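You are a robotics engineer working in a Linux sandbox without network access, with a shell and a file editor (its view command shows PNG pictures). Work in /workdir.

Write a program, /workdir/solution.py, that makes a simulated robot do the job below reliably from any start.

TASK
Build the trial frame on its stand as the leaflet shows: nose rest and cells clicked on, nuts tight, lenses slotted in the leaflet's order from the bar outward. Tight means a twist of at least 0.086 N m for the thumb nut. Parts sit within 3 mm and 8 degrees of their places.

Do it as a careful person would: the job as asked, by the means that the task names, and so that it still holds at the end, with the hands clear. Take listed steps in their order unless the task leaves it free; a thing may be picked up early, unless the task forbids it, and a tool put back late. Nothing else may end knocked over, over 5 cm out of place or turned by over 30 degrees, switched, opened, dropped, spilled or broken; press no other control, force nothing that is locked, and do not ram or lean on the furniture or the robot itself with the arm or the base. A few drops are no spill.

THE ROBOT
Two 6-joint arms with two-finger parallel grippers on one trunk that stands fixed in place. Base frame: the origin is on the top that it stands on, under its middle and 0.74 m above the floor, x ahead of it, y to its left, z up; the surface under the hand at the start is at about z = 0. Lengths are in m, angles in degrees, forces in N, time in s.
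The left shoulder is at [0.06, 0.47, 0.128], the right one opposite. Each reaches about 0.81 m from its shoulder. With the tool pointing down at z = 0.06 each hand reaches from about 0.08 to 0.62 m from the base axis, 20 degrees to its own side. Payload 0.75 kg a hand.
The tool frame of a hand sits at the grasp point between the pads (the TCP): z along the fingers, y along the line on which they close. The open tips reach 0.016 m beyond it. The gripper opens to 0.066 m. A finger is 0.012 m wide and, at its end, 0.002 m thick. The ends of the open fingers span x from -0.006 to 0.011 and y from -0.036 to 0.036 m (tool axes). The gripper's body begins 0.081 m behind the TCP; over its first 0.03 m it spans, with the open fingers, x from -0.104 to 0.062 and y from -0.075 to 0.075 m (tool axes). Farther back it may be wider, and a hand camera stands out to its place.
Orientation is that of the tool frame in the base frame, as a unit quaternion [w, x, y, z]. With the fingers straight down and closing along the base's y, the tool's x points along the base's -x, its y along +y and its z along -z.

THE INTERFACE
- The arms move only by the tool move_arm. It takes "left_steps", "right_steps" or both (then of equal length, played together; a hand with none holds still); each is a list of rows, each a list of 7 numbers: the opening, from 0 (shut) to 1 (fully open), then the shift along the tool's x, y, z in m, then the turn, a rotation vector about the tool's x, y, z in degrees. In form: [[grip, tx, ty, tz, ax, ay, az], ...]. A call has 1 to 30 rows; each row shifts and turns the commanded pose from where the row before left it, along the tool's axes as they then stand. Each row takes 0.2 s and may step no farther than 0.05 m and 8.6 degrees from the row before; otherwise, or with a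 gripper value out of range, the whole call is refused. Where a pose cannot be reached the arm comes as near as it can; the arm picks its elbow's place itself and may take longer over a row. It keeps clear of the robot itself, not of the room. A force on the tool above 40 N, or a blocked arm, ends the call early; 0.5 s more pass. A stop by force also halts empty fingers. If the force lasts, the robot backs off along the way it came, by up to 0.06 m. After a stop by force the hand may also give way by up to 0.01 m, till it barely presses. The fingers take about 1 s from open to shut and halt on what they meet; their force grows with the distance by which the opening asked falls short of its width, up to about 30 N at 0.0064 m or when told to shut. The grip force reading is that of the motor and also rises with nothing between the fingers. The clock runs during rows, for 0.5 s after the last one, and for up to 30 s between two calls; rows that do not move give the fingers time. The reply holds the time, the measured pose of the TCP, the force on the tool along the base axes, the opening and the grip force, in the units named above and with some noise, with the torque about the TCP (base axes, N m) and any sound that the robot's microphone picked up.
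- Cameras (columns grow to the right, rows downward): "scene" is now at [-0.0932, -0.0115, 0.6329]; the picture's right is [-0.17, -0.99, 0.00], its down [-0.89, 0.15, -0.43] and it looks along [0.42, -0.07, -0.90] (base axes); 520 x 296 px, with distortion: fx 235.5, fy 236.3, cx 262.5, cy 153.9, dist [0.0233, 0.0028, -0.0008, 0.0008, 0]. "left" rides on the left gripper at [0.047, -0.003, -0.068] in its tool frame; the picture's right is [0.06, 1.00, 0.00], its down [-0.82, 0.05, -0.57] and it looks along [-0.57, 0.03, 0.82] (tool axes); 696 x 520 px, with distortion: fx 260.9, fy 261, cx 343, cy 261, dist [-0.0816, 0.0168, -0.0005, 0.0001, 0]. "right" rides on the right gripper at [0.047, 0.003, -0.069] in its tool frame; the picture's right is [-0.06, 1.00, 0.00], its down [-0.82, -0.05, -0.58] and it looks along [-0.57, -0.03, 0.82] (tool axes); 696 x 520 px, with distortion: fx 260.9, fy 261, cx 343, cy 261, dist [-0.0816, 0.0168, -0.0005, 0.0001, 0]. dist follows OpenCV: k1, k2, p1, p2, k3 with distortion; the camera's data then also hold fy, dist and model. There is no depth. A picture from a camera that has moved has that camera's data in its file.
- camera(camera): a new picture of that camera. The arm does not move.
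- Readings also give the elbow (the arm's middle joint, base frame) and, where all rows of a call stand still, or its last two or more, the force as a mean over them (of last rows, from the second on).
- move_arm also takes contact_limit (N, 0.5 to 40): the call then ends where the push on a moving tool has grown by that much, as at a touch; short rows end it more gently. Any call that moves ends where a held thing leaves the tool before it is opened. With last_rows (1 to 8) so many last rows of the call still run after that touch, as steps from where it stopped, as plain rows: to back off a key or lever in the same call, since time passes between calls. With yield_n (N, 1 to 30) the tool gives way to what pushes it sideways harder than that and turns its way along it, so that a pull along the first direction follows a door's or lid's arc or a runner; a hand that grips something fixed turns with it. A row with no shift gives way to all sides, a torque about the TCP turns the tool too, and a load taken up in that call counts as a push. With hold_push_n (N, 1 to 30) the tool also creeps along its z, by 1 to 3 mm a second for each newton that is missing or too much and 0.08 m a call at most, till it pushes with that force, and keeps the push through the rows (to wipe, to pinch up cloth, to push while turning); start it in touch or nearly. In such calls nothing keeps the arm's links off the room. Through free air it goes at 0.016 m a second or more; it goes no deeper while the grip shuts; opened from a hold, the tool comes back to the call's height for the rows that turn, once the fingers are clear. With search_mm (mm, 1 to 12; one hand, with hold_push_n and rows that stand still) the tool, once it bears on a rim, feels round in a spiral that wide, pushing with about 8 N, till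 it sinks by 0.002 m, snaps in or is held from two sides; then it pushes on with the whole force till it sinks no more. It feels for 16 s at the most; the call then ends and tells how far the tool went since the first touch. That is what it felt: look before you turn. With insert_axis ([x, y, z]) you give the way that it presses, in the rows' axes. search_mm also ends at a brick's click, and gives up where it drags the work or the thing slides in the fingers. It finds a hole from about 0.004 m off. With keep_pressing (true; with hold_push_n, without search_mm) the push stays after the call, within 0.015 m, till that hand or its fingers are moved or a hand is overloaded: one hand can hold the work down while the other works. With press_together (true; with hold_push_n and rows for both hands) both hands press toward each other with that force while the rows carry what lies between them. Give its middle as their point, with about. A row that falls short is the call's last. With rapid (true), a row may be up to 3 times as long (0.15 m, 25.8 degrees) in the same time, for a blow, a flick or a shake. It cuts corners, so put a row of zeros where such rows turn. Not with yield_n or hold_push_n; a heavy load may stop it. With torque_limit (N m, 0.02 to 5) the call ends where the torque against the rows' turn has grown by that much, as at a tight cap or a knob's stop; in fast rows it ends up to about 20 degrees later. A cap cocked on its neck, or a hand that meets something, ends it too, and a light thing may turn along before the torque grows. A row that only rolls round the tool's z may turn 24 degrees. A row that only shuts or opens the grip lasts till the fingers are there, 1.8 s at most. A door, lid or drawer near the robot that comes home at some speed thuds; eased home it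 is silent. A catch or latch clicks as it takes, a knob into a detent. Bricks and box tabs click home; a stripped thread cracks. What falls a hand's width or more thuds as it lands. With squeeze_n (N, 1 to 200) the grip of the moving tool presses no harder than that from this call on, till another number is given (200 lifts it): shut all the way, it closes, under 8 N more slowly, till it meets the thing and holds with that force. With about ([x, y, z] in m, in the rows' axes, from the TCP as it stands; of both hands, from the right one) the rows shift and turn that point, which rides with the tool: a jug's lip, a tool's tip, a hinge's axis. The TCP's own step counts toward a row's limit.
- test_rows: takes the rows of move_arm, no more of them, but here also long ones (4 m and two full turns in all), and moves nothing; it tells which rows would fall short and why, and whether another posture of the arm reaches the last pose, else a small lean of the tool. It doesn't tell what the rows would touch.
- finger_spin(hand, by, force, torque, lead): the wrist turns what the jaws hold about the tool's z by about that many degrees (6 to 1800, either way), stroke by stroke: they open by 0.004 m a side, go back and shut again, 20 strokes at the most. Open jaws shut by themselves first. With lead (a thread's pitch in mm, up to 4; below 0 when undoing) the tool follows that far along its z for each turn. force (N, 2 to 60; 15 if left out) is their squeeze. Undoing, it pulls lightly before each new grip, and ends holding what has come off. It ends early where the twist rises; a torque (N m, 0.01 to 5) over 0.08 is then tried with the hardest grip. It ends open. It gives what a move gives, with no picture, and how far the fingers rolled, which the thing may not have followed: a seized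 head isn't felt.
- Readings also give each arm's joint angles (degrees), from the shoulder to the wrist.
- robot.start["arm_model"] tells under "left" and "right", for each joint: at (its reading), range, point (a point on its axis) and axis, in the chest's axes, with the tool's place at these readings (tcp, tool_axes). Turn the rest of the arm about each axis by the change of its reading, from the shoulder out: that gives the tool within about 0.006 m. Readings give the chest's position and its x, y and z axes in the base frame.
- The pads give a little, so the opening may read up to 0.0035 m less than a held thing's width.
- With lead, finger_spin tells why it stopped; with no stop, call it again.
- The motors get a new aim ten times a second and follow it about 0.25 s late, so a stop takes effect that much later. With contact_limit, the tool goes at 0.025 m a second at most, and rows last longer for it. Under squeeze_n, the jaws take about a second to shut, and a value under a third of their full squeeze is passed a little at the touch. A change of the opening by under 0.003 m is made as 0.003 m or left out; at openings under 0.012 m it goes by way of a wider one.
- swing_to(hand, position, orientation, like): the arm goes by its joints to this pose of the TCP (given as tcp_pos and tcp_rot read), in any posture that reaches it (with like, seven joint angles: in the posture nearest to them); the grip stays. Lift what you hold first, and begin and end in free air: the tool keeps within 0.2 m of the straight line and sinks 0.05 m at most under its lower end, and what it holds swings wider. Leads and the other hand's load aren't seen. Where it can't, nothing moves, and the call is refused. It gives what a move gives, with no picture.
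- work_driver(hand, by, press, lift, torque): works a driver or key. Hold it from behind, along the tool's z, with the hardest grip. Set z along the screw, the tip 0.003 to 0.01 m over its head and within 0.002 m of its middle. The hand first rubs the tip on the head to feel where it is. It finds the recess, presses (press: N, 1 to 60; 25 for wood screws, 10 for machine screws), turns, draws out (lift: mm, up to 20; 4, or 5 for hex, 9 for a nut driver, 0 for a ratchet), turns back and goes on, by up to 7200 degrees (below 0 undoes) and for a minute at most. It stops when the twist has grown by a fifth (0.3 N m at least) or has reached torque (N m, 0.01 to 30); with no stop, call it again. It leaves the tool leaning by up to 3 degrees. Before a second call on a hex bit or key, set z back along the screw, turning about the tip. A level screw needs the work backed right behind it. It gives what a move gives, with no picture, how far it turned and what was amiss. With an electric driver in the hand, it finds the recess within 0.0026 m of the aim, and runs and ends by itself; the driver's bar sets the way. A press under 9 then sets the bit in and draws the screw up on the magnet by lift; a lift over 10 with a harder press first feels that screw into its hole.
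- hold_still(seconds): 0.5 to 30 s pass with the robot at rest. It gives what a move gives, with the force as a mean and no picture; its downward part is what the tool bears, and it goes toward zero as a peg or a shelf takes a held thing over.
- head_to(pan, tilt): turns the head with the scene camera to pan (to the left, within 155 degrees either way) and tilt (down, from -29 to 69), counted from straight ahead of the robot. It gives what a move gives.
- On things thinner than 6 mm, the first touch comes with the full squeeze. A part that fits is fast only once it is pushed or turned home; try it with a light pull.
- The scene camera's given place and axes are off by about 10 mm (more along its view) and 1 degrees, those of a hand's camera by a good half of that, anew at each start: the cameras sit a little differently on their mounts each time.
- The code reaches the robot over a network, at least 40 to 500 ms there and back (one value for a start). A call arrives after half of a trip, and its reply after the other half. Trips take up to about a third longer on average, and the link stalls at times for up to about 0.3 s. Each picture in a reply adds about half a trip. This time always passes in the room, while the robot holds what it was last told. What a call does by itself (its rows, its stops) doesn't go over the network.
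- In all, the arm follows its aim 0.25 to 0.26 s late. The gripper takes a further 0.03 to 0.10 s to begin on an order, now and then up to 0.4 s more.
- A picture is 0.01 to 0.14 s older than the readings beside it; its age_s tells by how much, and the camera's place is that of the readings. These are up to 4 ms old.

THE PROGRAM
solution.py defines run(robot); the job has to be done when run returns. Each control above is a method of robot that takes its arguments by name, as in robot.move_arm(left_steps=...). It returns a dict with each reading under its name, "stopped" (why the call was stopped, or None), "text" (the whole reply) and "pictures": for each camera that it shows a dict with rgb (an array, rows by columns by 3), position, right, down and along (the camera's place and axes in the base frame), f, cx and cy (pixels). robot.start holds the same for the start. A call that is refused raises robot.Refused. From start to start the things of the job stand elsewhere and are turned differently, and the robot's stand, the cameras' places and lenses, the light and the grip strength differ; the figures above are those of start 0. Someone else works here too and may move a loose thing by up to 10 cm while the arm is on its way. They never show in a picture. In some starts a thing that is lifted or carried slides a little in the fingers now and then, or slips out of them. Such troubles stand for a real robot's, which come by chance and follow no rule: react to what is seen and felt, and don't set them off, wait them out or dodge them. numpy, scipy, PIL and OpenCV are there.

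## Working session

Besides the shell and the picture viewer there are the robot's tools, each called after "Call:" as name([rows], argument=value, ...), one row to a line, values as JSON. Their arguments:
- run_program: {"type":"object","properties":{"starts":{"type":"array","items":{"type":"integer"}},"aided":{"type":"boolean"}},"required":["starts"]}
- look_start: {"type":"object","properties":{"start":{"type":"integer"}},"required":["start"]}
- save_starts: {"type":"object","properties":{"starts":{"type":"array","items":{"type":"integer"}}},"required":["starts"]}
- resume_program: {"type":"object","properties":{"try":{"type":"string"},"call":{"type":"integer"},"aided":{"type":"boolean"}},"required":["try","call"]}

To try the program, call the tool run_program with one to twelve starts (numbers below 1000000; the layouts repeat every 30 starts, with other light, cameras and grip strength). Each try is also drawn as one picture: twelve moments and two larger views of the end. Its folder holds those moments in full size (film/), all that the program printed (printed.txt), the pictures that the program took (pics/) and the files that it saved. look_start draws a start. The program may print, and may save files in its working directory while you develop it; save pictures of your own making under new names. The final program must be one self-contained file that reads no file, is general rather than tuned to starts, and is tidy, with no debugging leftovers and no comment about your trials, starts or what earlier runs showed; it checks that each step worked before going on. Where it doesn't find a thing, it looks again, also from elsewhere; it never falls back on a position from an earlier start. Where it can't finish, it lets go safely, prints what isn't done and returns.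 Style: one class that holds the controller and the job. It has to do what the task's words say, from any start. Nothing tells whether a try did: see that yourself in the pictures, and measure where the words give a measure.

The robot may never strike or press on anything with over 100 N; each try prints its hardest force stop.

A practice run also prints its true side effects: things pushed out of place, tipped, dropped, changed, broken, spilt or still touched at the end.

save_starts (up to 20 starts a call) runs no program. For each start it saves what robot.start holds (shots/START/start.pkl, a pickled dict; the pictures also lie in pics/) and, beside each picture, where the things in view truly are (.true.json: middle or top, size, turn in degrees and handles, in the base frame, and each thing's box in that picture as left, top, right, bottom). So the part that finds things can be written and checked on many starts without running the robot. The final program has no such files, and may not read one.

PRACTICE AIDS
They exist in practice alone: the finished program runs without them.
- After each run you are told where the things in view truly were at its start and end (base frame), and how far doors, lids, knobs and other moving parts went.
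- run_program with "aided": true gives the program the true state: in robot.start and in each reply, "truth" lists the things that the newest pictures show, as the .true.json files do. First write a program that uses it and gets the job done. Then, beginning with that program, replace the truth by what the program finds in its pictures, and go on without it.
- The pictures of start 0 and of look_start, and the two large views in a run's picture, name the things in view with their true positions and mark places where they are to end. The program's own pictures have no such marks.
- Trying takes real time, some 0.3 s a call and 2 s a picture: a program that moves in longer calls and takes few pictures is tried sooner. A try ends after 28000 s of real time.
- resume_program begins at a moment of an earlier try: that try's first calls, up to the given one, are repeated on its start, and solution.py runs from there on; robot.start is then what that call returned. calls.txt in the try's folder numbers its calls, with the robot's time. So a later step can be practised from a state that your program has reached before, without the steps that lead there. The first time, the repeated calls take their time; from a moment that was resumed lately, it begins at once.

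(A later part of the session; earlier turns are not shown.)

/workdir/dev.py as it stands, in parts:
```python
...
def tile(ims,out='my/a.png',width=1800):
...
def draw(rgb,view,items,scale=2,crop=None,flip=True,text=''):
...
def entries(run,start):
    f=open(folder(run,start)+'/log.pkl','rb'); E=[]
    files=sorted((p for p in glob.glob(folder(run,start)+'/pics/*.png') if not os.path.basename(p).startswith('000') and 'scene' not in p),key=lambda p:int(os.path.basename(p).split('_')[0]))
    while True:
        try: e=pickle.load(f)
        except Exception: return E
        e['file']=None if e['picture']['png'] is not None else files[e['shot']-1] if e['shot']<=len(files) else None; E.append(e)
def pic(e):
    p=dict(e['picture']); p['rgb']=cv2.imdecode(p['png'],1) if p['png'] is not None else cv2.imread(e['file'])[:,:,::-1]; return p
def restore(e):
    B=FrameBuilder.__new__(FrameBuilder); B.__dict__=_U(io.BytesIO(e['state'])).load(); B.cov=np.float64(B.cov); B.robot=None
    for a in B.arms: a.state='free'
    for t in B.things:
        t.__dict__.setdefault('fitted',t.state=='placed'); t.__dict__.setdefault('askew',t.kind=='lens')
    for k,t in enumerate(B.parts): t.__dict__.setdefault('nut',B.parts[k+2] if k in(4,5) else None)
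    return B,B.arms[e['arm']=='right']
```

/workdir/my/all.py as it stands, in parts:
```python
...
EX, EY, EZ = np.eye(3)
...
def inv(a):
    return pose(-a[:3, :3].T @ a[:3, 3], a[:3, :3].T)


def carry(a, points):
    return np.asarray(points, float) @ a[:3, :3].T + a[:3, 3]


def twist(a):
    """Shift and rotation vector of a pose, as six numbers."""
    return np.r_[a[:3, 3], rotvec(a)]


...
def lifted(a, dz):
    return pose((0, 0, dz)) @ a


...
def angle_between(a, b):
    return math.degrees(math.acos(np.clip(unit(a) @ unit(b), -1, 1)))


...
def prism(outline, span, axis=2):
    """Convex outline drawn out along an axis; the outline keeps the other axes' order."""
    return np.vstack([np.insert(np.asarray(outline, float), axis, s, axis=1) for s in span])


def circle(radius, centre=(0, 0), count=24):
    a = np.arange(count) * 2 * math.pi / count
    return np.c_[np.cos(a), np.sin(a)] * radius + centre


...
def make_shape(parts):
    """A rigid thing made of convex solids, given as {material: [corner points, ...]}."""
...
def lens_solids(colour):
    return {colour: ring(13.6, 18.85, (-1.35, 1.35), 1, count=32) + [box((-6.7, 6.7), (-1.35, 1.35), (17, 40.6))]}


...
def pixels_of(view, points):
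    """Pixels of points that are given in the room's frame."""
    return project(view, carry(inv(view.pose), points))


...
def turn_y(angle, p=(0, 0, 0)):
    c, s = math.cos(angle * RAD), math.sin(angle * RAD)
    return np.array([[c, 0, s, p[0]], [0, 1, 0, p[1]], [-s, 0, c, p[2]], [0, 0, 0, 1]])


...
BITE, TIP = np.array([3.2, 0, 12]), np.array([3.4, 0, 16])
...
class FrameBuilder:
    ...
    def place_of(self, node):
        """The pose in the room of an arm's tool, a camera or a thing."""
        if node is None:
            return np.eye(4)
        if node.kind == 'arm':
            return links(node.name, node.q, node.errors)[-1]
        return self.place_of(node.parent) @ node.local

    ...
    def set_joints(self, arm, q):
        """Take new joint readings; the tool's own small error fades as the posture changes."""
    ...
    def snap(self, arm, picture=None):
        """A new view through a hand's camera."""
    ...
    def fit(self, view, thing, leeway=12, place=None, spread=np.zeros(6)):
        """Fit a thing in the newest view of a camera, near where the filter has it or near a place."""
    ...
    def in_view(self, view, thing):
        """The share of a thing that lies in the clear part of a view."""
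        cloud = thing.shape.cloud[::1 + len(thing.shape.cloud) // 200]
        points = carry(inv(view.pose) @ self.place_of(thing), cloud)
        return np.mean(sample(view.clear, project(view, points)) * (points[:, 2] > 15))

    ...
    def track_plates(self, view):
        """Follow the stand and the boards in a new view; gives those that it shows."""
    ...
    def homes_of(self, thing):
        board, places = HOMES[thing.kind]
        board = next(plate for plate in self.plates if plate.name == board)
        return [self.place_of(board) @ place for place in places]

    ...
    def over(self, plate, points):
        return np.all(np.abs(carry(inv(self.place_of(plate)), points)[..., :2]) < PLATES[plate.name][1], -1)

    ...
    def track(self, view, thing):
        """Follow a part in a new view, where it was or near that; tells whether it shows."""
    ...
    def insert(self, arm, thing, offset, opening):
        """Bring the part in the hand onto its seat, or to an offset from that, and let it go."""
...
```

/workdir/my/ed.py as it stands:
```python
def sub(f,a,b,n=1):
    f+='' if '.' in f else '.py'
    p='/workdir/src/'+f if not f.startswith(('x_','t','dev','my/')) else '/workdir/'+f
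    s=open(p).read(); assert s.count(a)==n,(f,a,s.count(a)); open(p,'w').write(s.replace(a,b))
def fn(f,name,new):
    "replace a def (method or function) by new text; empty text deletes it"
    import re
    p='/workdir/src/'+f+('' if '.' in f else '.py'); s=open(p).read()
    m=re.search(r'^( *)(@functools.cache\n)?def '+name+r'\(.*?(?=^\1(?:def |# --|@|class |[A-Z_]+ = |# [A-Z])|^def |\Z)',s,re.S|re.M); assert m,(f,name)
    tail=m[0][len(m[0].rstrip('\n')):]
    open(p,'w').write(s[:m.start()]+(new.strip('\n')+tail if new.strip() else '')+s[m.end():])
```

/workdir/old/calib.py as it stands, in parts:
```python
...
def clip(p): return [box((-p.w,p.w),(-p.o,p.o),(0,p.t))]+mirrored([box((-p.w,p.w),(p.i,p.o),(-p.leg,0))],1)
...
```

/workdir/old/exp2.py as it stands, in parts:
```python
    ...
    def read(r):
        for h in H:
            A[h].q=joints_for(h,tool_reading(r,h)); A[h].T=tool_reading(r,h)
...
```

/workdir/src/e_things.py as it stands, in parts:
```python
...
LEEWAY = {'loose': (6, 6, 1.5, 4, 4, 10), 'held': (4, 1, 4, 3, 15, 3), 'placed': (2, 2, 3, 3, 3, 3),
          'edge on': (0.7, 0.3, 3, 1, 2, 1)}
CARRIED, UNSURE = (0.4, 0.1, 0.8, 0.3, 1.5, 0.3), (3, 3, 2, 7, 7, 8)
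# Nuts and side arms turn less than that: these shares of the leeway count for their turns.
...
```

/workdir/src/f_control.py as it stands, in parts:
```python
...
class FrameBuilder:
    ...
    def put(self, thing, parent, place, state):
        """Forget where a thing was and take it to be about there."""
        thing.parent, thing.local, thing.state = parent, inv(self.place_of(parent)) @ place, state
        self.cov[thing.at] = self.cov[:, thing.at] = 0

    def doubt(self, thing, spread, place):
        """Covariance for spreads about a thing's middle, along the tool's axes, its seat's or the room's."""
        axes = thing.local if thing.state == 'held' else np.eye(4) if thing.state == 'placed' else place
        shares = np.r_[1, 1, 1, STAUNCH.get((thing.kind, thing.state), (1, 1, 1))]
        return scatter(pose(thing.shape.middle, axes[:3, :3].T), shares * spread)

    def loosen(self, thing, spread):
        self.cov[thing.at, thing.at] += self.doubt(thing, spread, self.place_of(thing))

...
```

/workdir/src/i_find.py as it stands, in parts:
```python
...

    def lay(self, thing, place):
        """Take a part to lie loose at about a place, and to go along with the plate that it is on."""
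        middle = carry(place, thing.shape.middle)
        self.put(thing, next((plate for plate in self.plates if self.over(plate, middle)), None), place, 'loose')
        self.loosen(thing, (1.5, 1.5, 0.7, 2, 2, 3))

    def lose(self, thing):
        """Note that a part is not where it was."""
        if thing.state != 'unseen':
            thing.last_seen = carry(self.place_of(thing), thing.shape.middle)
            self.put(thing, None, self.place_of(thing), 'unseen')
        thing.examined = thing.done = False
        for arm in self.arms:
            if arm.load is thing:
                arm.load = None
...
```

```bash
cd /workdir && cat dev.py | head -70; cat x_log.py; cat lg.sh
```

```text
import glob,pickle,time,sys
exec(compile(''.join(open(f).read() for f in sorted(glob.glob('/workdir/src/[a-z]_*.py'))),'/workdir/my/all.py','exec'))
open('/workdir/my/all.py','w').write(''.join(open(f).read() for f in sorted(glob.glob('/workdir/src/[a-z]_*.py'))))
from lib import sheet,load
np.set_printoptions(precision=2,suppress=True,linewidth=190)
def tile(ims,out='my/a.png',width=1800):
    rows=[[]]
    for im in ims:
        if rows[-1] and sum(i.shape[1]+4 for i in rows[-1])+im.shape[1]>width: rows.append([])
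        rows[-1].append(im)
    R=[]
    for r in rows:
        h=max(i.shape[0] for i in r); x=np.hstack([cv2.copyMakeBorder(i,0,h-i.shape[0]+4,0,4,0) for i in r]); R.append(x)
    w=max(r.shape[1] for r in R); cv2.imwrite(out,np.vstack([cv2.copyMakeBorder(r,0,0,0,w-r.shape[1],0) for r in R]))
MOUNT={'left':pose((47.05,-2.82,-68.7),(-28.083,-26.428,83.64)),'right':pose((47.05,2.82,-68.7),(-26.85,-28.553,90.216))}
def start_truth(s):
    import json; T={}
    for f in glob.glob(f'/workdir/shots/{s}/pics/*.true.json'):
        for t in json.load(open(f))['things']: T[t['name'],tuple(t['centre'])]=t
    return list(T.values())
class Fake:
    class Refused(Exception): pass
    def __init__(s,start): s.start=start
def fake(s): return Fake(pickle.load(open(f'/workdir/shots/{s}/start.pkl','rb')))
def draw(rgb,view,items,scale=2,crop=None,flip=True,text=''):
    "items: (shape, place in room[, others]) or fit lines"
    im=cv2.resize(np.uint8(rgb)[:,:,::-1],None,fx=scale,fy=scale,interpolation=cv2.INTER_CUBIC); P=[]
    for it in items:
        o=outline(view,it[0],inv(view.pose)@it[1],it[2] if len(it)>2 else (),2.5); P.append(o.pixel)
        if not len(o.pixel): continue
        off,w=find_edges(view,o,3); g=borne_out(off,w,np.zeros(len(off)),1.0)
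        for p,gg in zip(o.pixel,g): cv2.circle(im,tuple(np.round(((p+0.5)*scale-0.5)*4).astype(int)),3,(0,255,0) if gg>0.3 else (0,0,255),-1,cv2.LINE_AA,2)
    if crop is not None and len(np.vstack(P)):
        P=np.vstack(P if crop>0 else P[-1:]); lo=np.maximum(0,(P.min(0)-abs(crop))*scale).astype(int); hi=((P.max(0)+abs(crop))*scale).astype(int); im=im[lo[1]:hi[1],lo[0]:hi[0]]
    im=np.ascontiguousarray(im[::-1,::-1] if flip else im)
    if text: cv2.putText(im,text,(3,14),0,0.5,(255,0,255),1,cv2.LINE_AA)
    return im
STARTS=list(range(30))+[46,76,106,136,166,196,226,256]
class Sim:
    "kinematic stand-in for the robot: rows are followed exactly"
    class Refused(Exception): pass
    def __init__(s,n):
        s.start=fake(n).start; s.T={h:tool_reading(s.start,h) for h in SIDE}; s.op={h:66. for h in SIDE}; s.t=0; s.q={h:joints_for(h,s.T[h]) for h in SIDE}
        s.m={h:inv(s.T[h])@camera_reading(s.start['pictures'][h]) for h in SIDE}
    def reply(s):
        r={'stopped':None,'time':s.t,'text':''}
        for h,T in s.T.items():
            q=s.q[h]; T=links(h,q)[-1]; x,y,z,w=Rotation.from_matrix(T[:3,:3]).as_quat()
            r.update({h+'_tcp_pos':T[:3,3]/1000,h+'_tcp_rot':[w,x,y,z],h+'_joint angles':np.insert(q,2,0),h+'_opening':s.op[h]/1000,h+'_ft_force':[0,0,0],h+'_torque':[0,0,0],h+'_grip_force':0})
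        return r
    def play(s,h):
        a=joints_for(h,s.T[h]); s.q[h]=np.clip(s.q[h],a-drag(a,1),a-drag(a,-1))
    def swing_to(s,hand,position,orientation,like):
        s.T[hand]=tool_reading({hand+'_tcp_pos':position,hand+'_tcp_rot':orientation},hand); s.play(hand); return s.reply()
    def move_arm(s,**kw):
        for h in SIDE:
            for r in kw.get(h+'_steps',[]): s.T[h]=s.T[h]@pose(np.array(r[1:4])*1000,r[4:]); s.op[h]=66*r[0]; s.t+=0.2; s.play(h)
        return s.reply()
    def camera(s,camera):
        C=tool_reading(s.reply(),camera)@s.m[camera]; p=dict(s.start['pictures'][camera]); p.update(position=C[:3,3]/1000,right=C[:3,0],down=C[:3,1],along=C[:3,2]); return {'pictures':{camera:p}}
import io,os,json
class _U(pickle.Unpickler):
    def persistent_load(s,k): return SHAPES.get(k)
    def find_class(s,m,n): return Node if n in('Node','SimpleNamespace') else super().find_class(m,n)
def folder(run,start): return f'/workdir/runs/{run:03d}_start{start}'
def entries(run,start):
    f=open(folder(run,start)+'/log.pkl','rb'); E=[]
    files=sorted((p for p in glob.glob(folder(run,start)+'/pics/*.png') if not os.path.basename(p).startswith('000') and 'scene' not in p),key=lambda p:int(os.path.basename(p).split('_')[0]))
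    while True:
        try: e=pickle.load(f)


import pickle,os,io,time,traceback,re
np.set_printoptions(precision=1,suppress=True,linewidth=190)
class _P(pickle.Pickler):
    def persistent_id(s,o):
        for k,v in SHAPES.items():
            if o is v: return k
        if isinstance(o,SimpleNamespace) and (hasattr(o,'slope_x') or hasattr(o,'planes')): return 'none'
    def reducer_override(s,o):
        return (SimpleNamespace,(),o.__dict__) if isinstance(o,Node) else NotImplemented
class _U(pickle.Unpickler):
    def persistent_load(s,k): return SHAPES.get(k)
    def find_class(s,m,n): return Node if n in('Node','SimpleNamespace') else super().find_class(m,n)
_SKIP=('robot','logf','shot','now','truth','txt','ncall','depth')
def _dump(B):
    f=io.BytesIO(); _P(f).dump({k:v for k,v in B.__dict__.items() if k not in _SKIP and not callable(v)}); return f.getvalue()
def _s(x):
    if isinstance(x,Node): return x.name if hasattr(x,'name') else f'grasp{carry(x.tool,BITE)}z{x.tool[:3,2]}y{x.tool[:3,1]}'
    if isinstance(x,np.ndarray): return str(twist(x) if x.shape==(4,4) else x)
    if isinstance(x,float): return f'{x:.2f}'
    if isinstance(x,(list,tuple)): return '['+','.join(map(_s,x))+']'
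    return '' if callable(x) or isinstance(x,SimpleNamespace) else str(x)
class Logged(FrameBuilder):
    def __init__(s,robot,state=None):
        s.logf=open('log.pkl','wb'); s.txt=open('log.txt','w'); s.shot=s.now=s.ncall=s.depth=0; s.truth=robot.start.get('truth')
        if state is None: super().__init__(robot)
        else: s.trouble=''; s.__dict__.update(_U(io.BytesIO(state)).load()); s.robot=robot; [t.__dict__.setdefault('nut',s.parts[k+2] if k in(4,5) else None) for k,t in enumerate(s.parts)]; [t.__dict__.setdefault(k,0) for t in s.things for k in 'run pushes reviews impasses fitted askew'.split()]; s.take_readings(robot.start)
    def note(s,*a): s.txt.write(f'{s.now:6.0f} c{s.ncall} '+' '*s.depth+' '.join(map(_s,a))+'\n'); s.txt.flush()
    def take_readings(s,reply):
        s.now=reply['time']; return super().take_readings(reply)
    def call(s,control,**kw):
        s.ncall+=1; r=super().call(control,**kw)
        extra=[l for l in r.get('text','').split('\n') if l.strip() and not re.match(r'(time|left_|right_|chest|head pan|stops so far|(left|right) joints allow)',l)]
        if extra or r['stopped']: s.note('  >',control,r['stopped'],' | '.join(extra)[:500])
        return r
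    def snap(s,arm,picture=None):
        given=picture is not None
        if not given:
            s.ncall+=1; r=s.robot.camera(camera=arm.name); picture=r['pictures'][arm.name]; s.truth=r.get('truth')
        p={k:v for k,v in picture.items() if k!='rgb'}
        p['png']=cv2.imencode('.png',np.uint8(picture['rgb']))[1] if given else None
        s.shot+=not given
        cov=s.cov; s.cov=np.float32(cov); state=_dump(s); s.cov=cov
        pickle.dump(dict(state=state,picture=p,arm=arm.name,truth=s.truth,time=s.now,shot=s.shot,where=[f.name for f in traceback.extract_stack()[-9:-1] if f.name not in('w','look')]),s.logf); s.logf.flush()
        s.merits=[]
        return super().snap(arm,picture)
    def fit(s,view,thing,*a,**k):
        f=super().fit(view,thing,*a,**k); s.merits.append((thing,f)); return f
    def look(s,arm,*things):
        was={t:inv(s.place_of(arm))@s.place_of(t) for t in s.things if t.state!='unseen'}
        v=super().look(arm,*things); out=[]
        for t in dict.fromkeys(t for t,f in s.merits):
            F=[f for u,f in s.merits if u is t]; d=''
            if t in was and t in v.seen: g=gap(inv(s.place_of(arm))@s.place_of(t)@pose(t.shape.middle),was[t]@pose(t.shape.middle)); d=f' d{np.linalg.norm(g[:3]):.1f}/{np.linalg.norm(g[3:]):.1f}'
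            out.append(('' if t in v.seen else '!')+t.name+' '+','.join(f'{merit(f)*100:.0f}' for f in F[:2])+(f'+{len(F)-2}' if len(F)>2 else '')+f' n{F[0].count}'+d)
        s.merits=[]; s.note(f'#{s.shot}',arm.name[0].upper(),'; '.join(out)); return v
    def aside(s,*a):
        r=super().aside(*a); s.note('aside',np.linalg.norm(r,axis=1)); return r
    def plan(s,thing):
        t=time.process_time()
        r=super().plan(thing); s.note('PLAN',thing.name,f'{time.process_time()-t:.1f}s'); return r
    def best_fit(s,views,thing,places,spread):
        f=super().best_fit(views,thing,places,spread)
        if f and (len(places)>1 or merit(f)>0.3): s.note('best',thing.name,len(places),float(merit(f)),carry(f.place,thing.shape.middle),'up',f.place[2,:3])
        return f
    def take_hold(s,arm,*a):
        try: super().take_hold(arm,*a)
        finally: s.note('opening',float(arm.opening))
    def advance(s,thing):
        os.makedirs('states',exist_ok=True); open(f'states/{s.ncall}.pkl','wb').write(_dump(s))
        if s.now>LIMIT: raise TimeoutError
        try: super().advance(thing)
        except Setback as e:
            if SKIP and ('no way' in str(e) or thing.steps>=SKIP) and thing.kind!='bar':
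                s.note('SKIPPED',thing.name,e); s.recover()
                for a in s.arms:
                    if a.load: s.set_aside(a)
                for t in s.parts:
                    if t is thing or t.base is thing or (thing.kind=='side arm' and t.name==thing.name.replace('side arm','nut')): t.done=t.examined=True
            else: raise
def _wrap(name):
    def w(s,*a,**k):
        s.note(name.upper(),*a); s.depth+=1
        try: return getattr(FrameBuilder,name)(s,*a,**k)
        finally: s.depth-=1
    setattr(Logged,name,w)
for _n in 'pick insert hand_over lay_down examine find search recover park lose tighten spin straighten make_way reseat swing_back push_home check_frame survey set_aside review_load'.split():
    if hasattr(FrameBuilder,_n): _wrap(_n)
LIMIT,SKIP=1e9,0
def run(robot):
    state=open(RESUME,'rb').read() if 'RESUME' in globals() else None
    B=Logged(robot,state)
    try:
        if 'experiment' in globals(): experiment(B)
        elif state is None: B.build()
        else: B.get_bearings=lambda:0; B.build()
    except Exception: B.note(traceback.format_exc()[-600:])
    B.note('END')
#!/bin/bash
# lg.sh run start [from call] [to call]: compact log
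sed -E 's/(left|right) joints allow a turn[^|]*\|? ?//; s/(lens|parts) board [0-9,+]+ n[0-9]+ d[0-9]\.[0-9]\/0\.[0-9];? ?//g; s/ +/ /g' runs/$(printf %03d $1)_start$2/log.txt | grep -vE '> move_arm None *$' | awk -v a=${3:-0} -v b=${4:-99999} '{c=substr($2,2)+0} ($2!~/^c[0-9]/)||(c>=a&&c<=b)' | cut -d' ' -f3- | cut -c1-${W:-260}
```

```bash
cd /workdir && sed -n 70,100p dev.py; cat > my/q51.py <<'E'
# lens picks: tool relative to the holder before and after the lift
exec(open('dev.py').read())
TN={'red lens':'minus sphere lens','black lens':'plus sphere lens','yellow lens':'minus cylinder lens','blue lens':'plus cylinder lens','green lens':'filter lens','white lens':'prism lens'}
for a in sys.argv[1:]:
    run,s=map(int,a.split(':')); E=entries(run,s); print('==',a)
    for p,e in zip(E,E[1:]):
        if 'pick' in e['where'] and 'approach' not in e['where'] and 'approach' in p['where']:
            B,arm=restore(e); t=arm.load
            if not t or t.kind!='lens': continue
            home=min(B.homes_of(t),key=lambda h:np.linalg.norm(h[:3,3]-B.place_of(t)[:3,3]))
            tool=inv(home)@B.place_of(arm); lens=inv(home)@B.place_of(t)
            T={x['name']:x for x in e['truth']}; b=T.get('trial lens board'); l=T.get(TN[t.name])
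            print(t.name[:3],'hold',inv(B.place_of(B.lens_board))[:2,:2]@home[:2,3]+inv(B.place_of(B.lens_board))[:2,3],'tip',carry(tool,BITE).round(1),'z',np.degrees(tool[:2,2]).round(1),'lens',twist(lens).round(1),'F',arm.force,'board',b and (b['tilt'],b['centre'][2]),l and (l['centre'][2],l['tilt']))
E
python my/q51.py 35:97 35:81 35:100 30:85 30:61 | cut -c1-200
```

```text
        try: e=pickle.load(f)
        except Exception: return E
        e['file']=None if e['picture']['png'] is not None else files[e['shot']-1] if e['shot']<=len(files) else None; E.append(e)
def pic(e):
    p=dict(e['picture']); p['rgb']=cv2.imdecode(p['png'],1) if p['png'] is not None else cv2.imread(e['file'])[:,:,::-1]; return p
def restore(e):
    B=FrameBuilder.__new__(FrameBuilder); B.__dict__=_U(io.BytesIO(e['state'])).load(); B.cov=np.float64(B.cov); B.robot=None
    for a in B.arms: a.state='free'
    for t in B.things:
        t.__dict__.setdefault('fitted',t.state=='placed'); t.__dict__.setdefault('askew',t.kind=='lens')
    for k,t in enumerate(B.parts): t.__dict__.setdefault('nut',B.parts[k+2] if k in(4,5) else None)
    return B,B.arms[e['arm']=='right']
== 35:97
red hold [ 0. -8.] tip [-4.3 -0.1 63. ] z [ 4.2 -2.1] lens [-1.6 -1.4 26.4 -2.  -4.  -2.4] F [-1.1  0.5 -4. ] board (0, 0.012) (0.064, 4)
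bla hold [-62. -68.] tip [-4.7 -1.  63.9] z [3.8 1.7] lens [-2.   0.1 26.7  1.8 -3.9 -2.3] F [-0.9 -0.4 -3.7] board (0, 0.012) (0.065, 4)
yel hold [ 62. -68.] tip [-4.3  1.8 64.2] z [ 3.9 -2. ] lens [-1.9  0.5 26.9 -1.9 -3.8 -0.6] F [ 0.6  0.5 -4.1] board (0, 0.012) (0.065, 4)
blu hold [-62.  -8.] tip [-3.   1.6 62.7] z [ 3.4 -2.3] lens [-1.7  0.2 26.5 -2.2 -3.1 -4.5] F [ 0.8  0.  -4.3] board (0, 0.012) (0.064, 4)
gre hold [  0. -68.] tip [-6.6 -1.2 59.1] z [7.1 1.5] lens [-0.7 -0.2 22.6  1.7 -7.2 -3.1] F [ 0.2  0.6 -8.9] board (6, 0.023) (0.06, 8)
== 35:81
red hold [ 0. -8.] tip [-3.4 -0.2 61.7] z [ 3.4 -1.9] lens [-1.1 -1.4 24.1 -1.8 -3.5 -1.7] F [ 0.6 -0.7 -3.7] board (0, 0.012) (0.062, 5)
bla hold [-62. -68.] tip [-3.6  0.4 61.2] z [ 3.6 -1.6] lens [-1.7 -0.7 23.  -1.5 -3.4 -1.1] F [ 0.8  0.2 -3. ] board (0, 0.012) (0.061, 4)
yel hold [ 62. -68.] tip [-4.3 -2.7 60.2] z [4.1 2.6] lens [-1.4 -1.  22.4  2.7 -4.  -3.9] F [ 0.7  0.7 -6.5] board (7, 0.024) (0.06, 4)
blu hold [-62.  -8.] tip [ 0.7 -1.1 38.9] z [3.9 2.1] lens [   1.7   -0.6   23.9 -121.5    1.9 -130.5] F [ 0.2 -0.4 -4.1] board (0, 0.012) (0.053, 78)
gre hold [  0. -68.] tip [19.8 -1.1 56.1] z [-16.8   1.1] lens [ 0.7 -0.3 24.   1.1 32.  -0.5] F [ 0.  -1.3 -4.4] board (0, 0.012) (0.06, 32)
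whi hold [62. -8.] tip [38.2  3.8 32.3] z [-45.9   0.8] lens [   0.2    3.3   28.8 -118.3    2.  -132.2] F [-1.1  0.9 -3.5] board (0, 0.012) (0.058, 78)
== 35:100
red hold [ 0. -8.] tip [-5.5 -0.5 59.7] z [ 2.6 -0.2] lens [-2.2 -0.7 23.3 -0.2 -3.  -1.5] F [-0.1  0.6 -3.3] board (0, 0.012) (0.061, 4)
bla hold [-62. -68.] tip [-3.8 -0.3 57. ] z [ 6.8 -1.1] lens [ 0.8 -1.  19.7 -0.9 -6.8 -3.3] F [ 1.   0.3 -6.9] board (2, 0.016) (0.058, 4)
yel hold [ 62. -68.] tip [-6.  -2.6 61.1] z [6.5 1. ] lens [-0.7 -1.9 23.6  1.1 -6.4 -2. ] F [ 0.5  0.3 -4. ] board (0, 0.012) (0.061, 8)
blu hold [-62.  -8.] tip [ 5.6  1.5 35.7] z [-4.4 -2.2] lens [ -0.2   1.1  22.1  -2.8 -70.4   0.2] F [ 1.  -0.9 -4. ] board (0, 0.012) (0.053, 70)
gre hold [  0. -68.] tip [-6.1 -1.2 60.6] z [ 5.1 -2. ] lens [-1.9 -2.6 22.6 -2.1 -5.5  0.5] F [ 0.6  0.7 -4. ] board (0, 0.012) (0.061, 8)
whi hold [62. -8.] tip [ 0.4  0.8 61.4] z [ 3.2 -1.7] lens [ 1.1 -0.3 23.8 -1.7 -4.2  0.5] F [ 0.1  0.  -2.2] board (0, 0.012) (0.061, 7)
== 30:85
red hold [ 0. -8.] tip [-4.6  0.9 62.5] z [2.7 0. ] lens [-2.9  1.  25.4  0.  -2.7  0.6] F [ 1.5  0.1 -3.2] board (0, 0.012) (0.063, 4)
bla hold [-62. -68.] tip [-4.1  1.7 60.8] z [ 4.1 -1. ] lens [-2.   1.  23.4 -0.9 -4.  -0.8] F [ 0.3  1.  -4.1] board (0, 0.012) (0.061, 4)
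yel hold [ 62. -68.] tip [-4.9  1.  63.3] z [2.5 0.2] lens [-2.9  1.1 25.4  0.2 -2.6 -0.1] F [ 0.1 -1.1 -4. ] board (0, 0.012) (0.063, 4)
blu hold [-62.  -8.] tip [-3.7  1.4 61.9] z [ 5.2 -0.2] lens [-1.8  1.3 24.9 -0.2 -4.8 -0.4] F [-0.4  0.8 -3.7] board (0, 0.012) (0.063, 4)
gre hold [  0. -68.] tip [-3.2  0.5 62.4] z [4.3 0.2] lens [-1.2  0.7 25.5  0.2 -4.1  0.5] F [ 0.5  1.1 -3.2] board (0, 0.012) (0.064, 4)
whi hold [62. -8.] tip [-5.5  1.9 63.8] z [ 3.5 -0.1] lens [-2.5  1.8 25.7 -0.1 -3.9  0.4] F [ 1.  -0.1 -4.5] board (0, 0.012) (0.064, 4)
== 30:61
red hold [ 0. -8.] tip [-3.3  0.  61.9] z [ 2.7 -0. ] lens [-1.4  0.  24.9 -0.  -2.8  0.4] F [ 0.2 -0.5 -4.2] board (0, 0.012) (0.063, 4)
bla hold [-62. -68.] tip [-6.4 -0.3 61.7] z [4.3 2.3] lens [-0.2  1.2 23.7  2.4 -4.8 -1. ] F [ 0.8  0.8 -4.4] board (0, 0.012) (0.058, 4)
yel hold [ 62. -68.] tip [-2.1  0.1 62.6] z [ 3.4 -0.1] lens [-1.1  0.1 25.5 -0.  -3.4 -0.3] F [ 0.5  0.6 -3.6] board (0, 0.012) (0.063, 4)
blu hold [-62.  -8.] tip [-3.9 -0.4 62.4] z [3.2 0.4] lens [-1.1 -0.2 25.8  0.4 -3.4  1. ] F [ 0.9 -0.9 -3.3] board (0, 0.012) (0.064, 4)
gre hold [  0. -68.] tip [-3.5 -1.4 62.3] z [3.4 0.7] lens [-1.4 -1.  24.8  0.7 -3.3  0.1] F [ 0.6  0.5 -4.4] board (0, 0.012) (0.063, 4)
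whi hold [62. -8.] tip [-5.1 -0.5 63.1] z [3.4 0.1] lens [-2.2 -0.5 25.6  0.  -3.5  1.2] F [ 0.5  0.2 -5.3] board (0, 0.012) (0.063, 4)
```

```bash
cd /workdir && cat > my/q52.py <<'E'
# replay the two looks of each lens pick; print the lens's pose relative to its holder
exec(open('dev.py').read())
def old_ring(inner, outer, span, axis=2, centre=(0, 0), count=24):
    a, b = circle(inner, centre, count), circle(outer, centre, count)
    return [prism([a[i - 1], a[i], b[i], b[i - 1]], span, axis) for i in range(count)]
new_ring=ring; V={}
for k,r in (('old',old_ring),('new',new_ring)):
    ring=r; V[k]={c:make_shape(lens_solids(c)) for c in 'red black yellow blue green white'.split()}
    print(k,len(V[k]['red'].point),V[k]['red'].smooth.sum())
for a in sys.argv[1:]:
    run,s=map(int,a.split(':')); E=entries(run,s); print('==',a)
    for p,e in zip(E,E[1:]):
        if 'pick' in e['where'] and 'approach' in e['where'] and 'approach' not in p['where']:
            o=[]
            for k in V:
                B,arm=restore(p); t=next(t for t in B.parts if not t.done)
                if t.kind!='lens': break
                t.shape=V[k][t.name.split()[0]]
                home=lambda:min(B.homes_of(t),key=lambda h:np.linalg.norm(h[:3,3]-B.place_of(t)[:3,3]))
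                v=B.snap(arm,pic(p)); B.track_plates(v); B.track(v,t); r1=twist(inv(home())@B.place_of(t))
                B2,arm2=restore(e); B.set_joints(arm,arm2.q); arm.opening=arm2.opening
                v=B.snap(arm,pic(e)); B.track_plates(v); B.track(v,t); r2=twist(inv(home())@B.place_of(t))
                o.append(f'{k} {r1[[1,3,5]].round(1)} {r2.round(1)}')
            if o: print(t.name[:3],' | '.join(o))
E
python my/q52.py 35:97 35:81 30:85 30:61 | cut -c1-200
```

```text
old 634 0
new 663 87
== 35:97
red old [-0.3 -3.3  1.2] [-1.4 -0.7  0.3 -4.7 -3.6  0.6] | new [-0.3 -3.2  0.9] [-1.8 -0.9  0.7 -1.8 -4.  -2.6]
bla old [ 1.3  1.6 -2.9] [-1.3  1.4 -0.4  2.  -4.  -3. ] | new [ 1.1  1.5 -2. ] [-1.   1.1 -0.3  1.7 -4.3 -2.3]
yel old [-0.3 -0.8 -0.4] [ 0.4 -0.5  0.1 -0.9 -6.1 -0.8] | new [-0.2 -2.7  0.4] [-1.3 -0.4  0.2 -2.  -4.1 -0.4]
blu old [-1.9 -2.4 -5.8] [-1.1 -2.   0.2 -2.8 -4.4 -5.5] | new [-1.8 -2.4 -5.9] [-1.9 -2.   0.1 -2.8 -3.2 -6.1]
gre old [ 0.9  1.4 -3. ] [-2.4  1.5 -0.1  2.4 -5.3 -4.2] | new [ 0.9  1.4 -2.9] [-1.2  1.3  0.   2.2 -6.9 -3.5]
== 35:81
red old [-0.8 -1.3 -2.4] [-1.  -0.8 -0.  -1.6 -4.3 -2.2] | new [-0.8 -1.4 -2.2] [-1.6 -0.8  0.1 -1.6 -3.4 -2.3]
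bla old [-1.9 -2.7 -5.2] [-0.9 -2.3  0.1 -3.3 -5.1 -6. ] | new [-0.7 -1.2 -0.6] [-1.6 -0.7 -0.3 -1.3 -3.3 -1.1]
yel old [ 1.8  2.2 -6.6] [-1.5  2.  -0.   2.8 -3.7 -6.2] | new [ 1.7  2.3 -6.3] [-1.1  1.8  0.1  2.8 -3.9 -5.7]
blu old [ 0.3  3.1 -0.5] [  9.8   0.2   1.2   3.7 -16.5  -0.1] | new [ 0.3  2.7 -0.3] [ 0.7  0.4  0.   2.7 -6.7 -0.1]
blu old [   0.8 -120.6 -131.3] [   1.1    2.2   -1.  -113.9    8.9 -134.3] | new [   0.7 -120.7 -131.2] [   1.6    0.6    0.6 -121.5    2.2 -130.6]
gre old [1.4 4.6 4.8] [-2.3  2.3  0.1  9.5 -2.7  9.8] | new [1.4 4.7 4.8] [-2.4  2.2 -0.2  9.1 -2.7  9.6]
gre old [ 0.1  0.4 -1.8] [ 0.1 -0.6 -0.  -2.  10.5 -3. ] | new [ 0.2  0.5 -2. ] [ 0.8 -0.6 -0.1 -1.9  9.7 -3.2]
gre old [ 0.4  3.2 -1.5] [ 1.   0.5  0.4  3.6 32.  -1.4] | new [ 0.5  1.5 -0.2] [ 1.2  0.3  0.2  0.9 31.9 -0.5]
whi old [0.1 3.3 2.8] [ 1.5  0.2 -0.   4.2 -4.4  3.3] | new [0.2 3.6 2.5] [ 4.3  0.2  0.4  4.4 -5.   3.3]
whi old [   0.1 -118.9 -132.6] [  -0.5   -0.2    0.6 -114.2   -0.6 -138. ] | new [   0.1 -118.4 -132.7] [   0.5    0.1   -0.  -118.3    1.1 -133.1]
== 30:85
red old [ 0.1 -0.1  0.7] [-2.2  0.2  0.3  0.1 -2.6  0.6] | new [ 0.2 -0.   0.6] [-1.8  0.2  0.3  0.1 -3.2  0.5]
bla old [-0.6 -0.8 -0.7] [-1.  -0.9  0.3 -1.  -3.9 -0.8] | new [-0.6 -0.7 -0.4] [ 1.6 -1.2  1.1 -1.6 -7.3 -0.4]
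yel old [-0.  -0.1 -0. ] [-1.9 -0.   0.2 -0.1 -2.8 -0.1] | new [ 0.  -0.1  0.1] [-1.9 -0.   0.2 -0.1 -2.8 -0.1]
blu old [ 0.3  0.4 -0. ] [-0.9  0.1  0.1  0.2 -4.8  0.1] | new [ 0.2  0.3 -0.1] [-1.   0.1  0.   0.1 -4.7  0.1]
gre old [0.  0.1 0.3] [-1.2 -0.   0.1 -0.  -4.3  0.3] | new [-0.1 -0.1  0.5] [-0.8 -0.1  0.1 -0.1 -5.   0.2]
whi old [-0.1 -0.2  0.3] [-1.5 -0.1  0.1 -0.2 -4.1  0.4] | new [-0.1 -0.3  0.4] [-1.1 -0.2  0.1 -0.2 -4.7  0.5]
== 30:61
red old [-0.1 -0.4  0.3] [-1.7 -0.1  0.  -0.1 -3.   0.1] | new [-0.1 -0.4  0.4] [-1.8 -0.   0.  -0.  -2.9  0.2]
bla old [ 1.4  2.9 -0.9] [-1.   1.3 -0.1  2.5 -4.9 -1.2] | new [1.3 2.7 0.2] [-0.8  1.3 -0.2  2.4 -5.2 -0.7]
yel old [-0.1 -0.3 -0.1] [-1.2 -0.1  0.2 -0.2 -3.9 -0.2] | new [-0.1 -0.3 -0.2] [-1.5 -0.1  0.1 -0.3 -3.3  0.1]
blu old [ 0.1 -0.3  0.7] [-1.6  0.1 -0.  -0.1 -3.7  0.4] | new [ 0.1 -0.3  0.7] [-2.   0.1 -0.1 -0.1 -3.1  0.5]
gre old [ 0.1  0.6 -0.6] [-1.9  0.1 -0.3  0.7 -3.5 -0.4] | new [ 0.1  0.6 -0.5] [-1.   0.1 -0.2  0.7 -4.7 -0.2]
whi old [ 0.  -0.2  0.5] [-1.5  0.1  0.1 -0.1 -3.6  0.6] | new [ 0.  -0.2  0.4] [-1.3  0.1  0.1 -0.1 -3.8  0.5]
```

```bash
cd /workdir && cat > my/q53.py <<'E'
# believed pose of the lenses relative to their holders after the first search
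exec(open('dev.py').read())
for a in sys.argv[1:]:
    run,s=map(int,a.split(':')); E=entries(run,s)
    B,arm=restore(E[25]); o=[]
    for t in B.parts[8:]:
        if t.state=='unseen': continue
        home=min(B.homes_of(t),key=lambda h:np.linalg.norm(h[:3,3]-B.place_of(t)[:3,3])); o.append(str(twist(inv(home)@B.place_of(t))[[1,3,5]].round(1)))
    print(a,' '.join(o))
E
python my/q53.py 35:97 35:81 35:100 35:80 30:85 30:61 30:62 | cut -c1-200; python my/q51.py 35:80 35:82 35:90 30:62 30:63 30:64 30:66 | sed -E 's/hold.*lens//; s/F .*board//' | cut -c1-200
```

```text
35:97 [-0.5 -0.7 -0.7] [0.  0.1 0.1] [-0.  -0.1  0.2] [-0.7 -1.2 -0.5] [-0.1 -0.3  0. ] [-0.   0.2  0. ]
35:81 [-0.4 -0.7 -0.2] [-0.   0.3  0.1] [ 0.  -0.  -0.2] [-0.3 -0.7  0.1] [ 0.  -0.3  0.3] [-0.1 -0.2 -0.5]
35:100 [ 0.3  0.5 -0.7] [ 0.1  0.5 -0.3] [0.3 0.6 0.2] [-0.7 -1.3 -0. ] [ 0.  -0.3  0.4] [-0.   0.1  0.2]
35:80 [-0.  -0.1  0.6] [0.3 0.8 0.5] [0.4 0.4 0.2] [0.4 0.8 0.5] [-0.1 -0.4  0.6] [-0.5 -1.1  0.2]
30:85 [-0.2 -0.3 -0.9] [ 0.1  0.2 -0. ] [-0.1 -0.1  0.1] [ 0.1  0.3 -0.4] [-0.2 -0.7 -0. ] [-0.5 -0.6  0.1]
30:61 [-0.4 -0.3  0.6] [ 0.3  0.9 -1.1] [-0.1 -0.3 -0.3] [-0.2 -0.  -0.3] [ 0.3  1.  -0.5] [-0.2 -0.3 -0. ]
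30:62 [0.4 0.5 0.8] [-0.1  0.3  0.2] [0.3 0.5 0.2] [-0.4 -0.   0.6] [-0.1 -0.5  0. ] [0.2 0.2 0.2]
== 35:80
red  [-1.7 -0.7 25.3  0.3 -3.2  0.5]  (0, 0.012) (0.063, 4)
bla  [-4.4  0.4 26.5  0.9 -0.7  2.6]  (0, 0.012) (0.065, 4)
yel  [-2.1  0.  28.7  0.3 -3.1  0.1]  (0, 0.012) (0.066, 4)
blu  [-0.7  0.7 26.5 -0.2 -5.   1.1]  (0, 0.012) (0.064, 4)
gre  [-2.4 -0.3 28.2  0.1 -3.   0.9]  (0, 0.012) (0.066, 4)
whi  [-3.6  1.9 27.4 -0.5 -3.3 -0.3]  (0, 0.012) (0.065, 4)
== 35:82
red  [-1.7 -1.  24.9 -0.4 -2.9 -0.7]  (0, 0.012) (0.063, 4)
bla  [-1.9  0.2 24.6  1.4 -3.  -0.6]  (0, 0.012) (0.062, 4)
yel  [-2.3 -0.5 26.3  0.5 -3.2  1. ]  (0, 0.012) (0.064, 4)
blu  [-2.1 -0.6 25.5 -0.3 -3.4  0.3]  (0, 0.012) (0.064, 4)
gre  [-2.9 -0.9 25.4  0.2 -2.9  0.7]  (0, 0.012) (0.064, 4)
whi  [-1.  -0.6 26.4  0.2 -3.5  0.2]  (0, 0.012) (0.065, 4)
== 35:90
red  [-3.2  0.2 25.3  0.4 -2.9  0.9]  (0, 0.012) (0.063, 4)
bla  [-2.9 -1.4 24.9 -1.1 -2.2 -1.6]  (0, 0.012) (0.062, 4)
yel  [-2.6  0.5 25.7  0.8 -3.5  1.6]  (0, 0.012) (0.063, 4)
blu  [-3.2  0.7 24.8  0.6 -3.1  1.1]  (0, 0.012) (0.063, 4)
gre  [-3.2 -0.2 26.1  0.3 -3.2  0.3]  (0, 0.012) (0.064, 4)
whi  [-3.2  1.7 26.2  0.1 -3.   0.1]  (0, 0.012) (0.064, 4)
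== 30:62
red  [-2.7  1.  24.6  0.7 -3.4 -1.2]  (0, 0.012) (0.063, 4)
bla  [-1.6 -1.4 24.9  1.4 -2.5 -1.2]  (0, 0.012) (0.064, 4)
yel  [-2.6  1.1 27.6 -0.7 -4.  -0.3]  (0, 0.012) (0.066, 4)
blu  [-2.2  0.2 27.   0.6 -3.7 -0.2]  (0, 0.012) (0.065, 4)
gre  [-1.6  0.6 25.8 -0.1 -2.4  0.7]  (0, 0.012) (0.064, 4)
whi  [-1.9  1.8 25.5  1.  -3.8  0.4]  (0, 0.012) (0.064, 4)
== 30:63
red  [ 0.1 -0.4 26.5  1.1 -4.1  3.7]  (0, 0.012) (0.065, 4)
bla  [-1.2 -1.  24.3 -0.6 -3.9 -0.3]  (0, 0.012) (0.063, 4)
yel  [-2.6  0.2 28.5  1.  -4.3  0.6]  (0, 0.012) (0.066, 4)
blu  [-2.3  0.5 27.7  0.2 -3.3 -0.9]  (0, 0.012) (0.066, 4)
gre  [-3.3 -0.  26.5 -0.4 -3.6  1.2]  (0, 0.012) (0.066, 4)
whi  [-2.9 -0.8 27.  -3.5 -3.7 -1. ]  (0, 0.012) (0.064, 5)
== 30:64
red  [-1.6  2.2 23.  -3.2 -3.6 -0.8]  (0, 0.012) (0.06, 6)
bla  [ 0.2 -1.1 24.7 -1.1 -3.2  0. ]  (0, 0.012) (0.062, 4)
yel  [-0.7  1.6 26.3  1.2 -3.1 -0.7]  (0, 0.012) (0.064, 4)
blu  [-0.5 -0.2 25.  -0.8 -4.  -2.2]  (0, 0.012) (0.063, 4)
gre  [-1.3  1.1 27.  -1.  -4.5 -1.1]  (0, 0.012) (0.065, 4)
whi  [-2.1 -0.3 28.4 -1.1 -2.2 -2. ]  (0, 0.012) (0.066, 4)
== 30:66
red  [-2.5 -0.  25.2  0.  -3.2 -0.2]  (0, 0.012) (0.063, 4)
bla  [-1.2 -0.2 26.3 -1.2 -3.3 -1. ]  (0, 0.012) (0.064, 4)
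yel  [-2.9 -1.3 27.4  0.4 -3.1  0.6]  (0, 0.012) (0.065, 4)
blu  [-2.1  0.4 25.2  0.2 -3.5 -0.7]  (0, 0.012) (0.063, 4)
gre  [-1.   0.6 25.5  0.9 -5.1 -0.1]  (0, 0.012) (0.063, 4)
whi  [-2.5  1.3 25.9 -0.  -3.7  0.3]  (0, 0.012) (0.064, 4)
```

```bash
cd /workdir && cat > my/q54.py <<'E'
# crops of the first look of each lens pick
exec(open('dev.py').read())
ims=[]
for a in sys.argv[1:]:
    run,s=map(int,a.split(':')); E=entries(run,s); n=0
    for p,e in zip(E,E[1:]):
        if 'pick' in e['where'] and 'approach' in e['where'] and 'approach' not in p['where']:
            B,arm=restore(p); t=next(t for t in B.parts if not t.done)
            if t.kind!='lens' or n>4: continue
            n+=1
            home=lambda:min(B.homes_of(t),key=lambda h:np.linalg.norm(h[:3,3]-B.place_of(t)[:3,3]))
            P=pic(p); v=B.snap(arm,P); B.track_plates(v); h=home(); B.track(v,t)
            c=pixels_of(v,carry(h,t.shape.middle)[None])[0].astype(int); Z=4
            raw=draw(P['rgb'],v,[],Z,flip=False); im=draw(P['rgb'],v,[(t.shape,B.place_of(t))],Z,flip=False)
            cut=lambda im:im[(c[1]-48)*Z:(c[1]+48)*Z,(c[0]-17)*Z:(c[0]+17)*Z][::-1,::-1]
            ims.append(np.hstack([cut(raw),cut(im)]))
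            print(a,t.name,'eye',(inv(h)@v.pose)[:3,3].round(1))
tile(ims,width=1400)
E
python my/q54.py 35:81 30:85
```

```text
35:81 red lens eye [-50.9  12.9 157. ]
35:81 black lens eye [-53.4  11.6 155.1]
35:81 yellow lens eye [ 36.8 -13.1 163.2]
35:81 blue lens eye [ 31.6 -10.9 160.8]
35:81 blue lens eye [ 36.  -13.5 165.8]
30:85 red lens eye [-58.4   4.1 165.5]
30:85 black lens eye [ 39.9  -1.7 172. ]
30:85 yellow lens eye [-56.    0.9 166.8]
30:85 blue lens eye [ 40.3  -2.2 172.9]
30:85 green lens eye [ 40.4   0.9 171.5]
```

View /workdir/my/a.png

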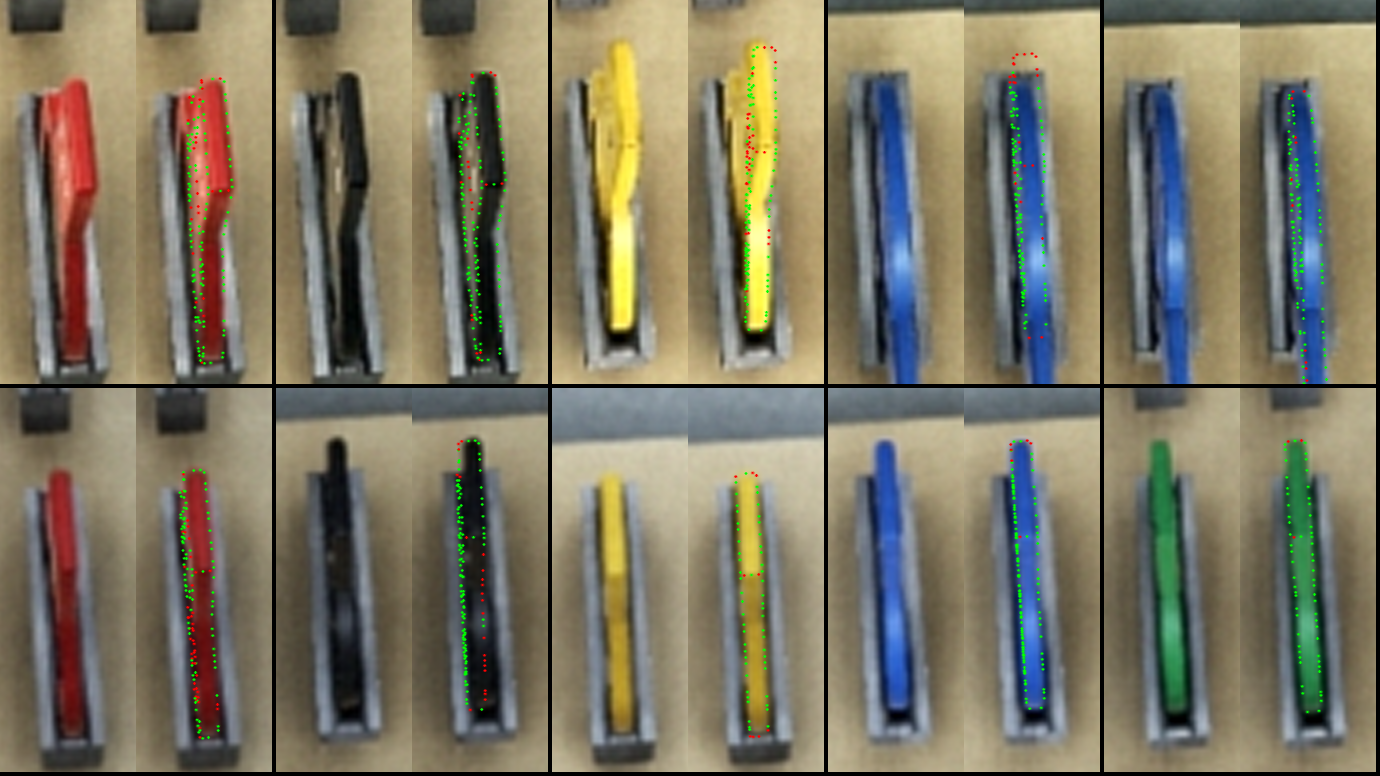

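```bash
cd /workdir && cp -r src old/src_ctx12 && cat my/ed.py
python - <<'E'
import sys; sys.path.insert(0,'my')
from ed import *
fn('i_find.py','lay','''    def lay(self, thing, place):
        """Take a part to lie loose at about a place, and to go along with the plate that it is on.

        A lens in its holder faces the way that the holder does; it can only have rolled.
        """
        middle = carry(place, thing.shape.middle)
        self.put(thing, next((plate for plate in self.plates if self.over(plate, middle)), None), place, 'loose')
        for home in self.homes_of(thing) if thing.kind == 'lens' else ():
            (x, _, z), shift = (inv(home) @ place)[:3, 2:].T
            if np.linalg.norm(shift) < 5:
                rolled = turn_y(math.degrees(math.atan2(x, z)), np.clip(shift, -1.5, 1.5) * EX)
                self.put(thing, self.lens_board, home @ rolled, 'slotted')
        self.loosen(thing, LYING[thing.state])
''')
sub('e_things.py',"""          'edge on': (0.7, 0.3, 3, 1, 2, 1)}
""","""          'slotted': (4, 0.2, 1, 0.4, 15, 0.3), 'edge on': (0.7, 0.3, 3, 1, 2, 1)}
LYING = {'loose': (1.5, 1.5, 0.7, 2, 2, 3), 'slotted': (1, 0.2, 0.4, 0.4, 3, 0.2)}
""")
sub('f_control.py',"""        axes = thing.local if thing.state == 'held' else np.eye(4) if thing.state == 'placed' else place
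""","""        axes = {'held': thing.local, 'placed': np.eye(4), 'slotted': np.eye(4)}.get(thing.state, place)
""")
sub('f_control.py',"along the tool's axes, its seat's or the room's.","along the tool's axes, its own or the room's.")
E
cat > my/q55.py <<'E'
# does a wide fit of the plate show that it rose with a picked part?
exec(open('dev.py').read())
for a in sys.argv[1:]:
    run,s=map(int,a.split(':')); E=entries(run,s); o=[]
    for p,e in zip(E,E[1:]):
        if 'pick' in e['where'] and 'approach' not in e['where'] and 'approach' in p['where']:
            B0,_=restore(p); B,arm=restore(e); t=arm.load
            if not t: continue
            t0=B0.things[B.things.index(t)]
            if t0.parent is None: continue
            plate=B.things[B0.things.index(t0.parent)]; spot=t0.local[:3,3]
            v=B.snap(arm,pic(e)); was=B.place_of(plate); seen=plate in B.track_plates(v)
            T={x['name']:x for x in e['truth']}; b=T.get('trial lens board')
            if seen and not (b and b['tilt']): o.append('.'); continue
            f=B.fit(v,plate,30,lifted(was,6),(4,4,8,5,5,3))
            o.append(f"[{t.name} seen={seen} view {B.in_view(v,plate):.2f} true tilt {b and b['tilt']} sup {f.support:.2f} n{f.count} rise {(carry(f.place,spot)-carry(was,spot))[2]:.1f} tilt {angle_between(f.place[:3,2],EZ):.1f}]")
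    print(a,''.join(o))
E
python my/q55.py 35:97 35:81 35:100 35:77 35:84 35:80 35:82 35:90 30:85 30:61 30:62 30:63 | cut -c1-700
```

```text
def sub(f,a,b,n=1):
    f+='' if '.' in f else '.py'
    p='/workdir/src/'+f if not f.startswith(('x_','t','dev','my/')) else '/workdir/'+f
    s=open(p).read(); assert s.count(a)==n,(f,a,s.count(a)); open(p,'w').write(s.replace(a,b))
def fn(f,name,new):
    "replace a def (method or function) by new text; empty text deletes it"
    import re
    p='/workdir/src/'+f+('' if '.' in f else '.py'); s=open(p).read()
    m=re.search(r'^( *)(@functools.cache\n)?def '+name+r'\(.*?(?=^\1(?:def |# --|@|class |[A-Z_]+ = |# [A-Z])|^def |\Z)',s,re.S|re.M); assert m,(f,name)
    tail=m[0][len(m[0].rstrip('\n')):]
    open(p,'w').write(s[:m.start()]+(new.strip('\n')+tail if new.strip() else '')+s[m.end():])
35:97 ..........[green lens seen=False view 0.50 true tilt 6 sup 0.78 n933 rise 19.6 tilt 6.6]
35:81 .........[yellow lens seen=False view 0.44 true tilt 7 sup 0.73 n756 rise 19.4 tilt 7.3]...
35:100 .........[black lens seen=False view 0.58 true tilt 2 sup 0.76 n941 rise 13.0 tilt 4.4]....
35:77 ...........[green lens seen=False view 0.63 true tilt 7 sup 0.76 n1133 rise 20.4 tilt 7.1]
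35:84 ............[green lens seen=False view 0.55 true tilt 7 sup 0.79 n1054 rise 21.5 tilt 7.4]
35:80 ............
35:82 ..............
35:90 .............
30:85 ..............
30:61 ............
30:62 ..............
30:63 .............
```

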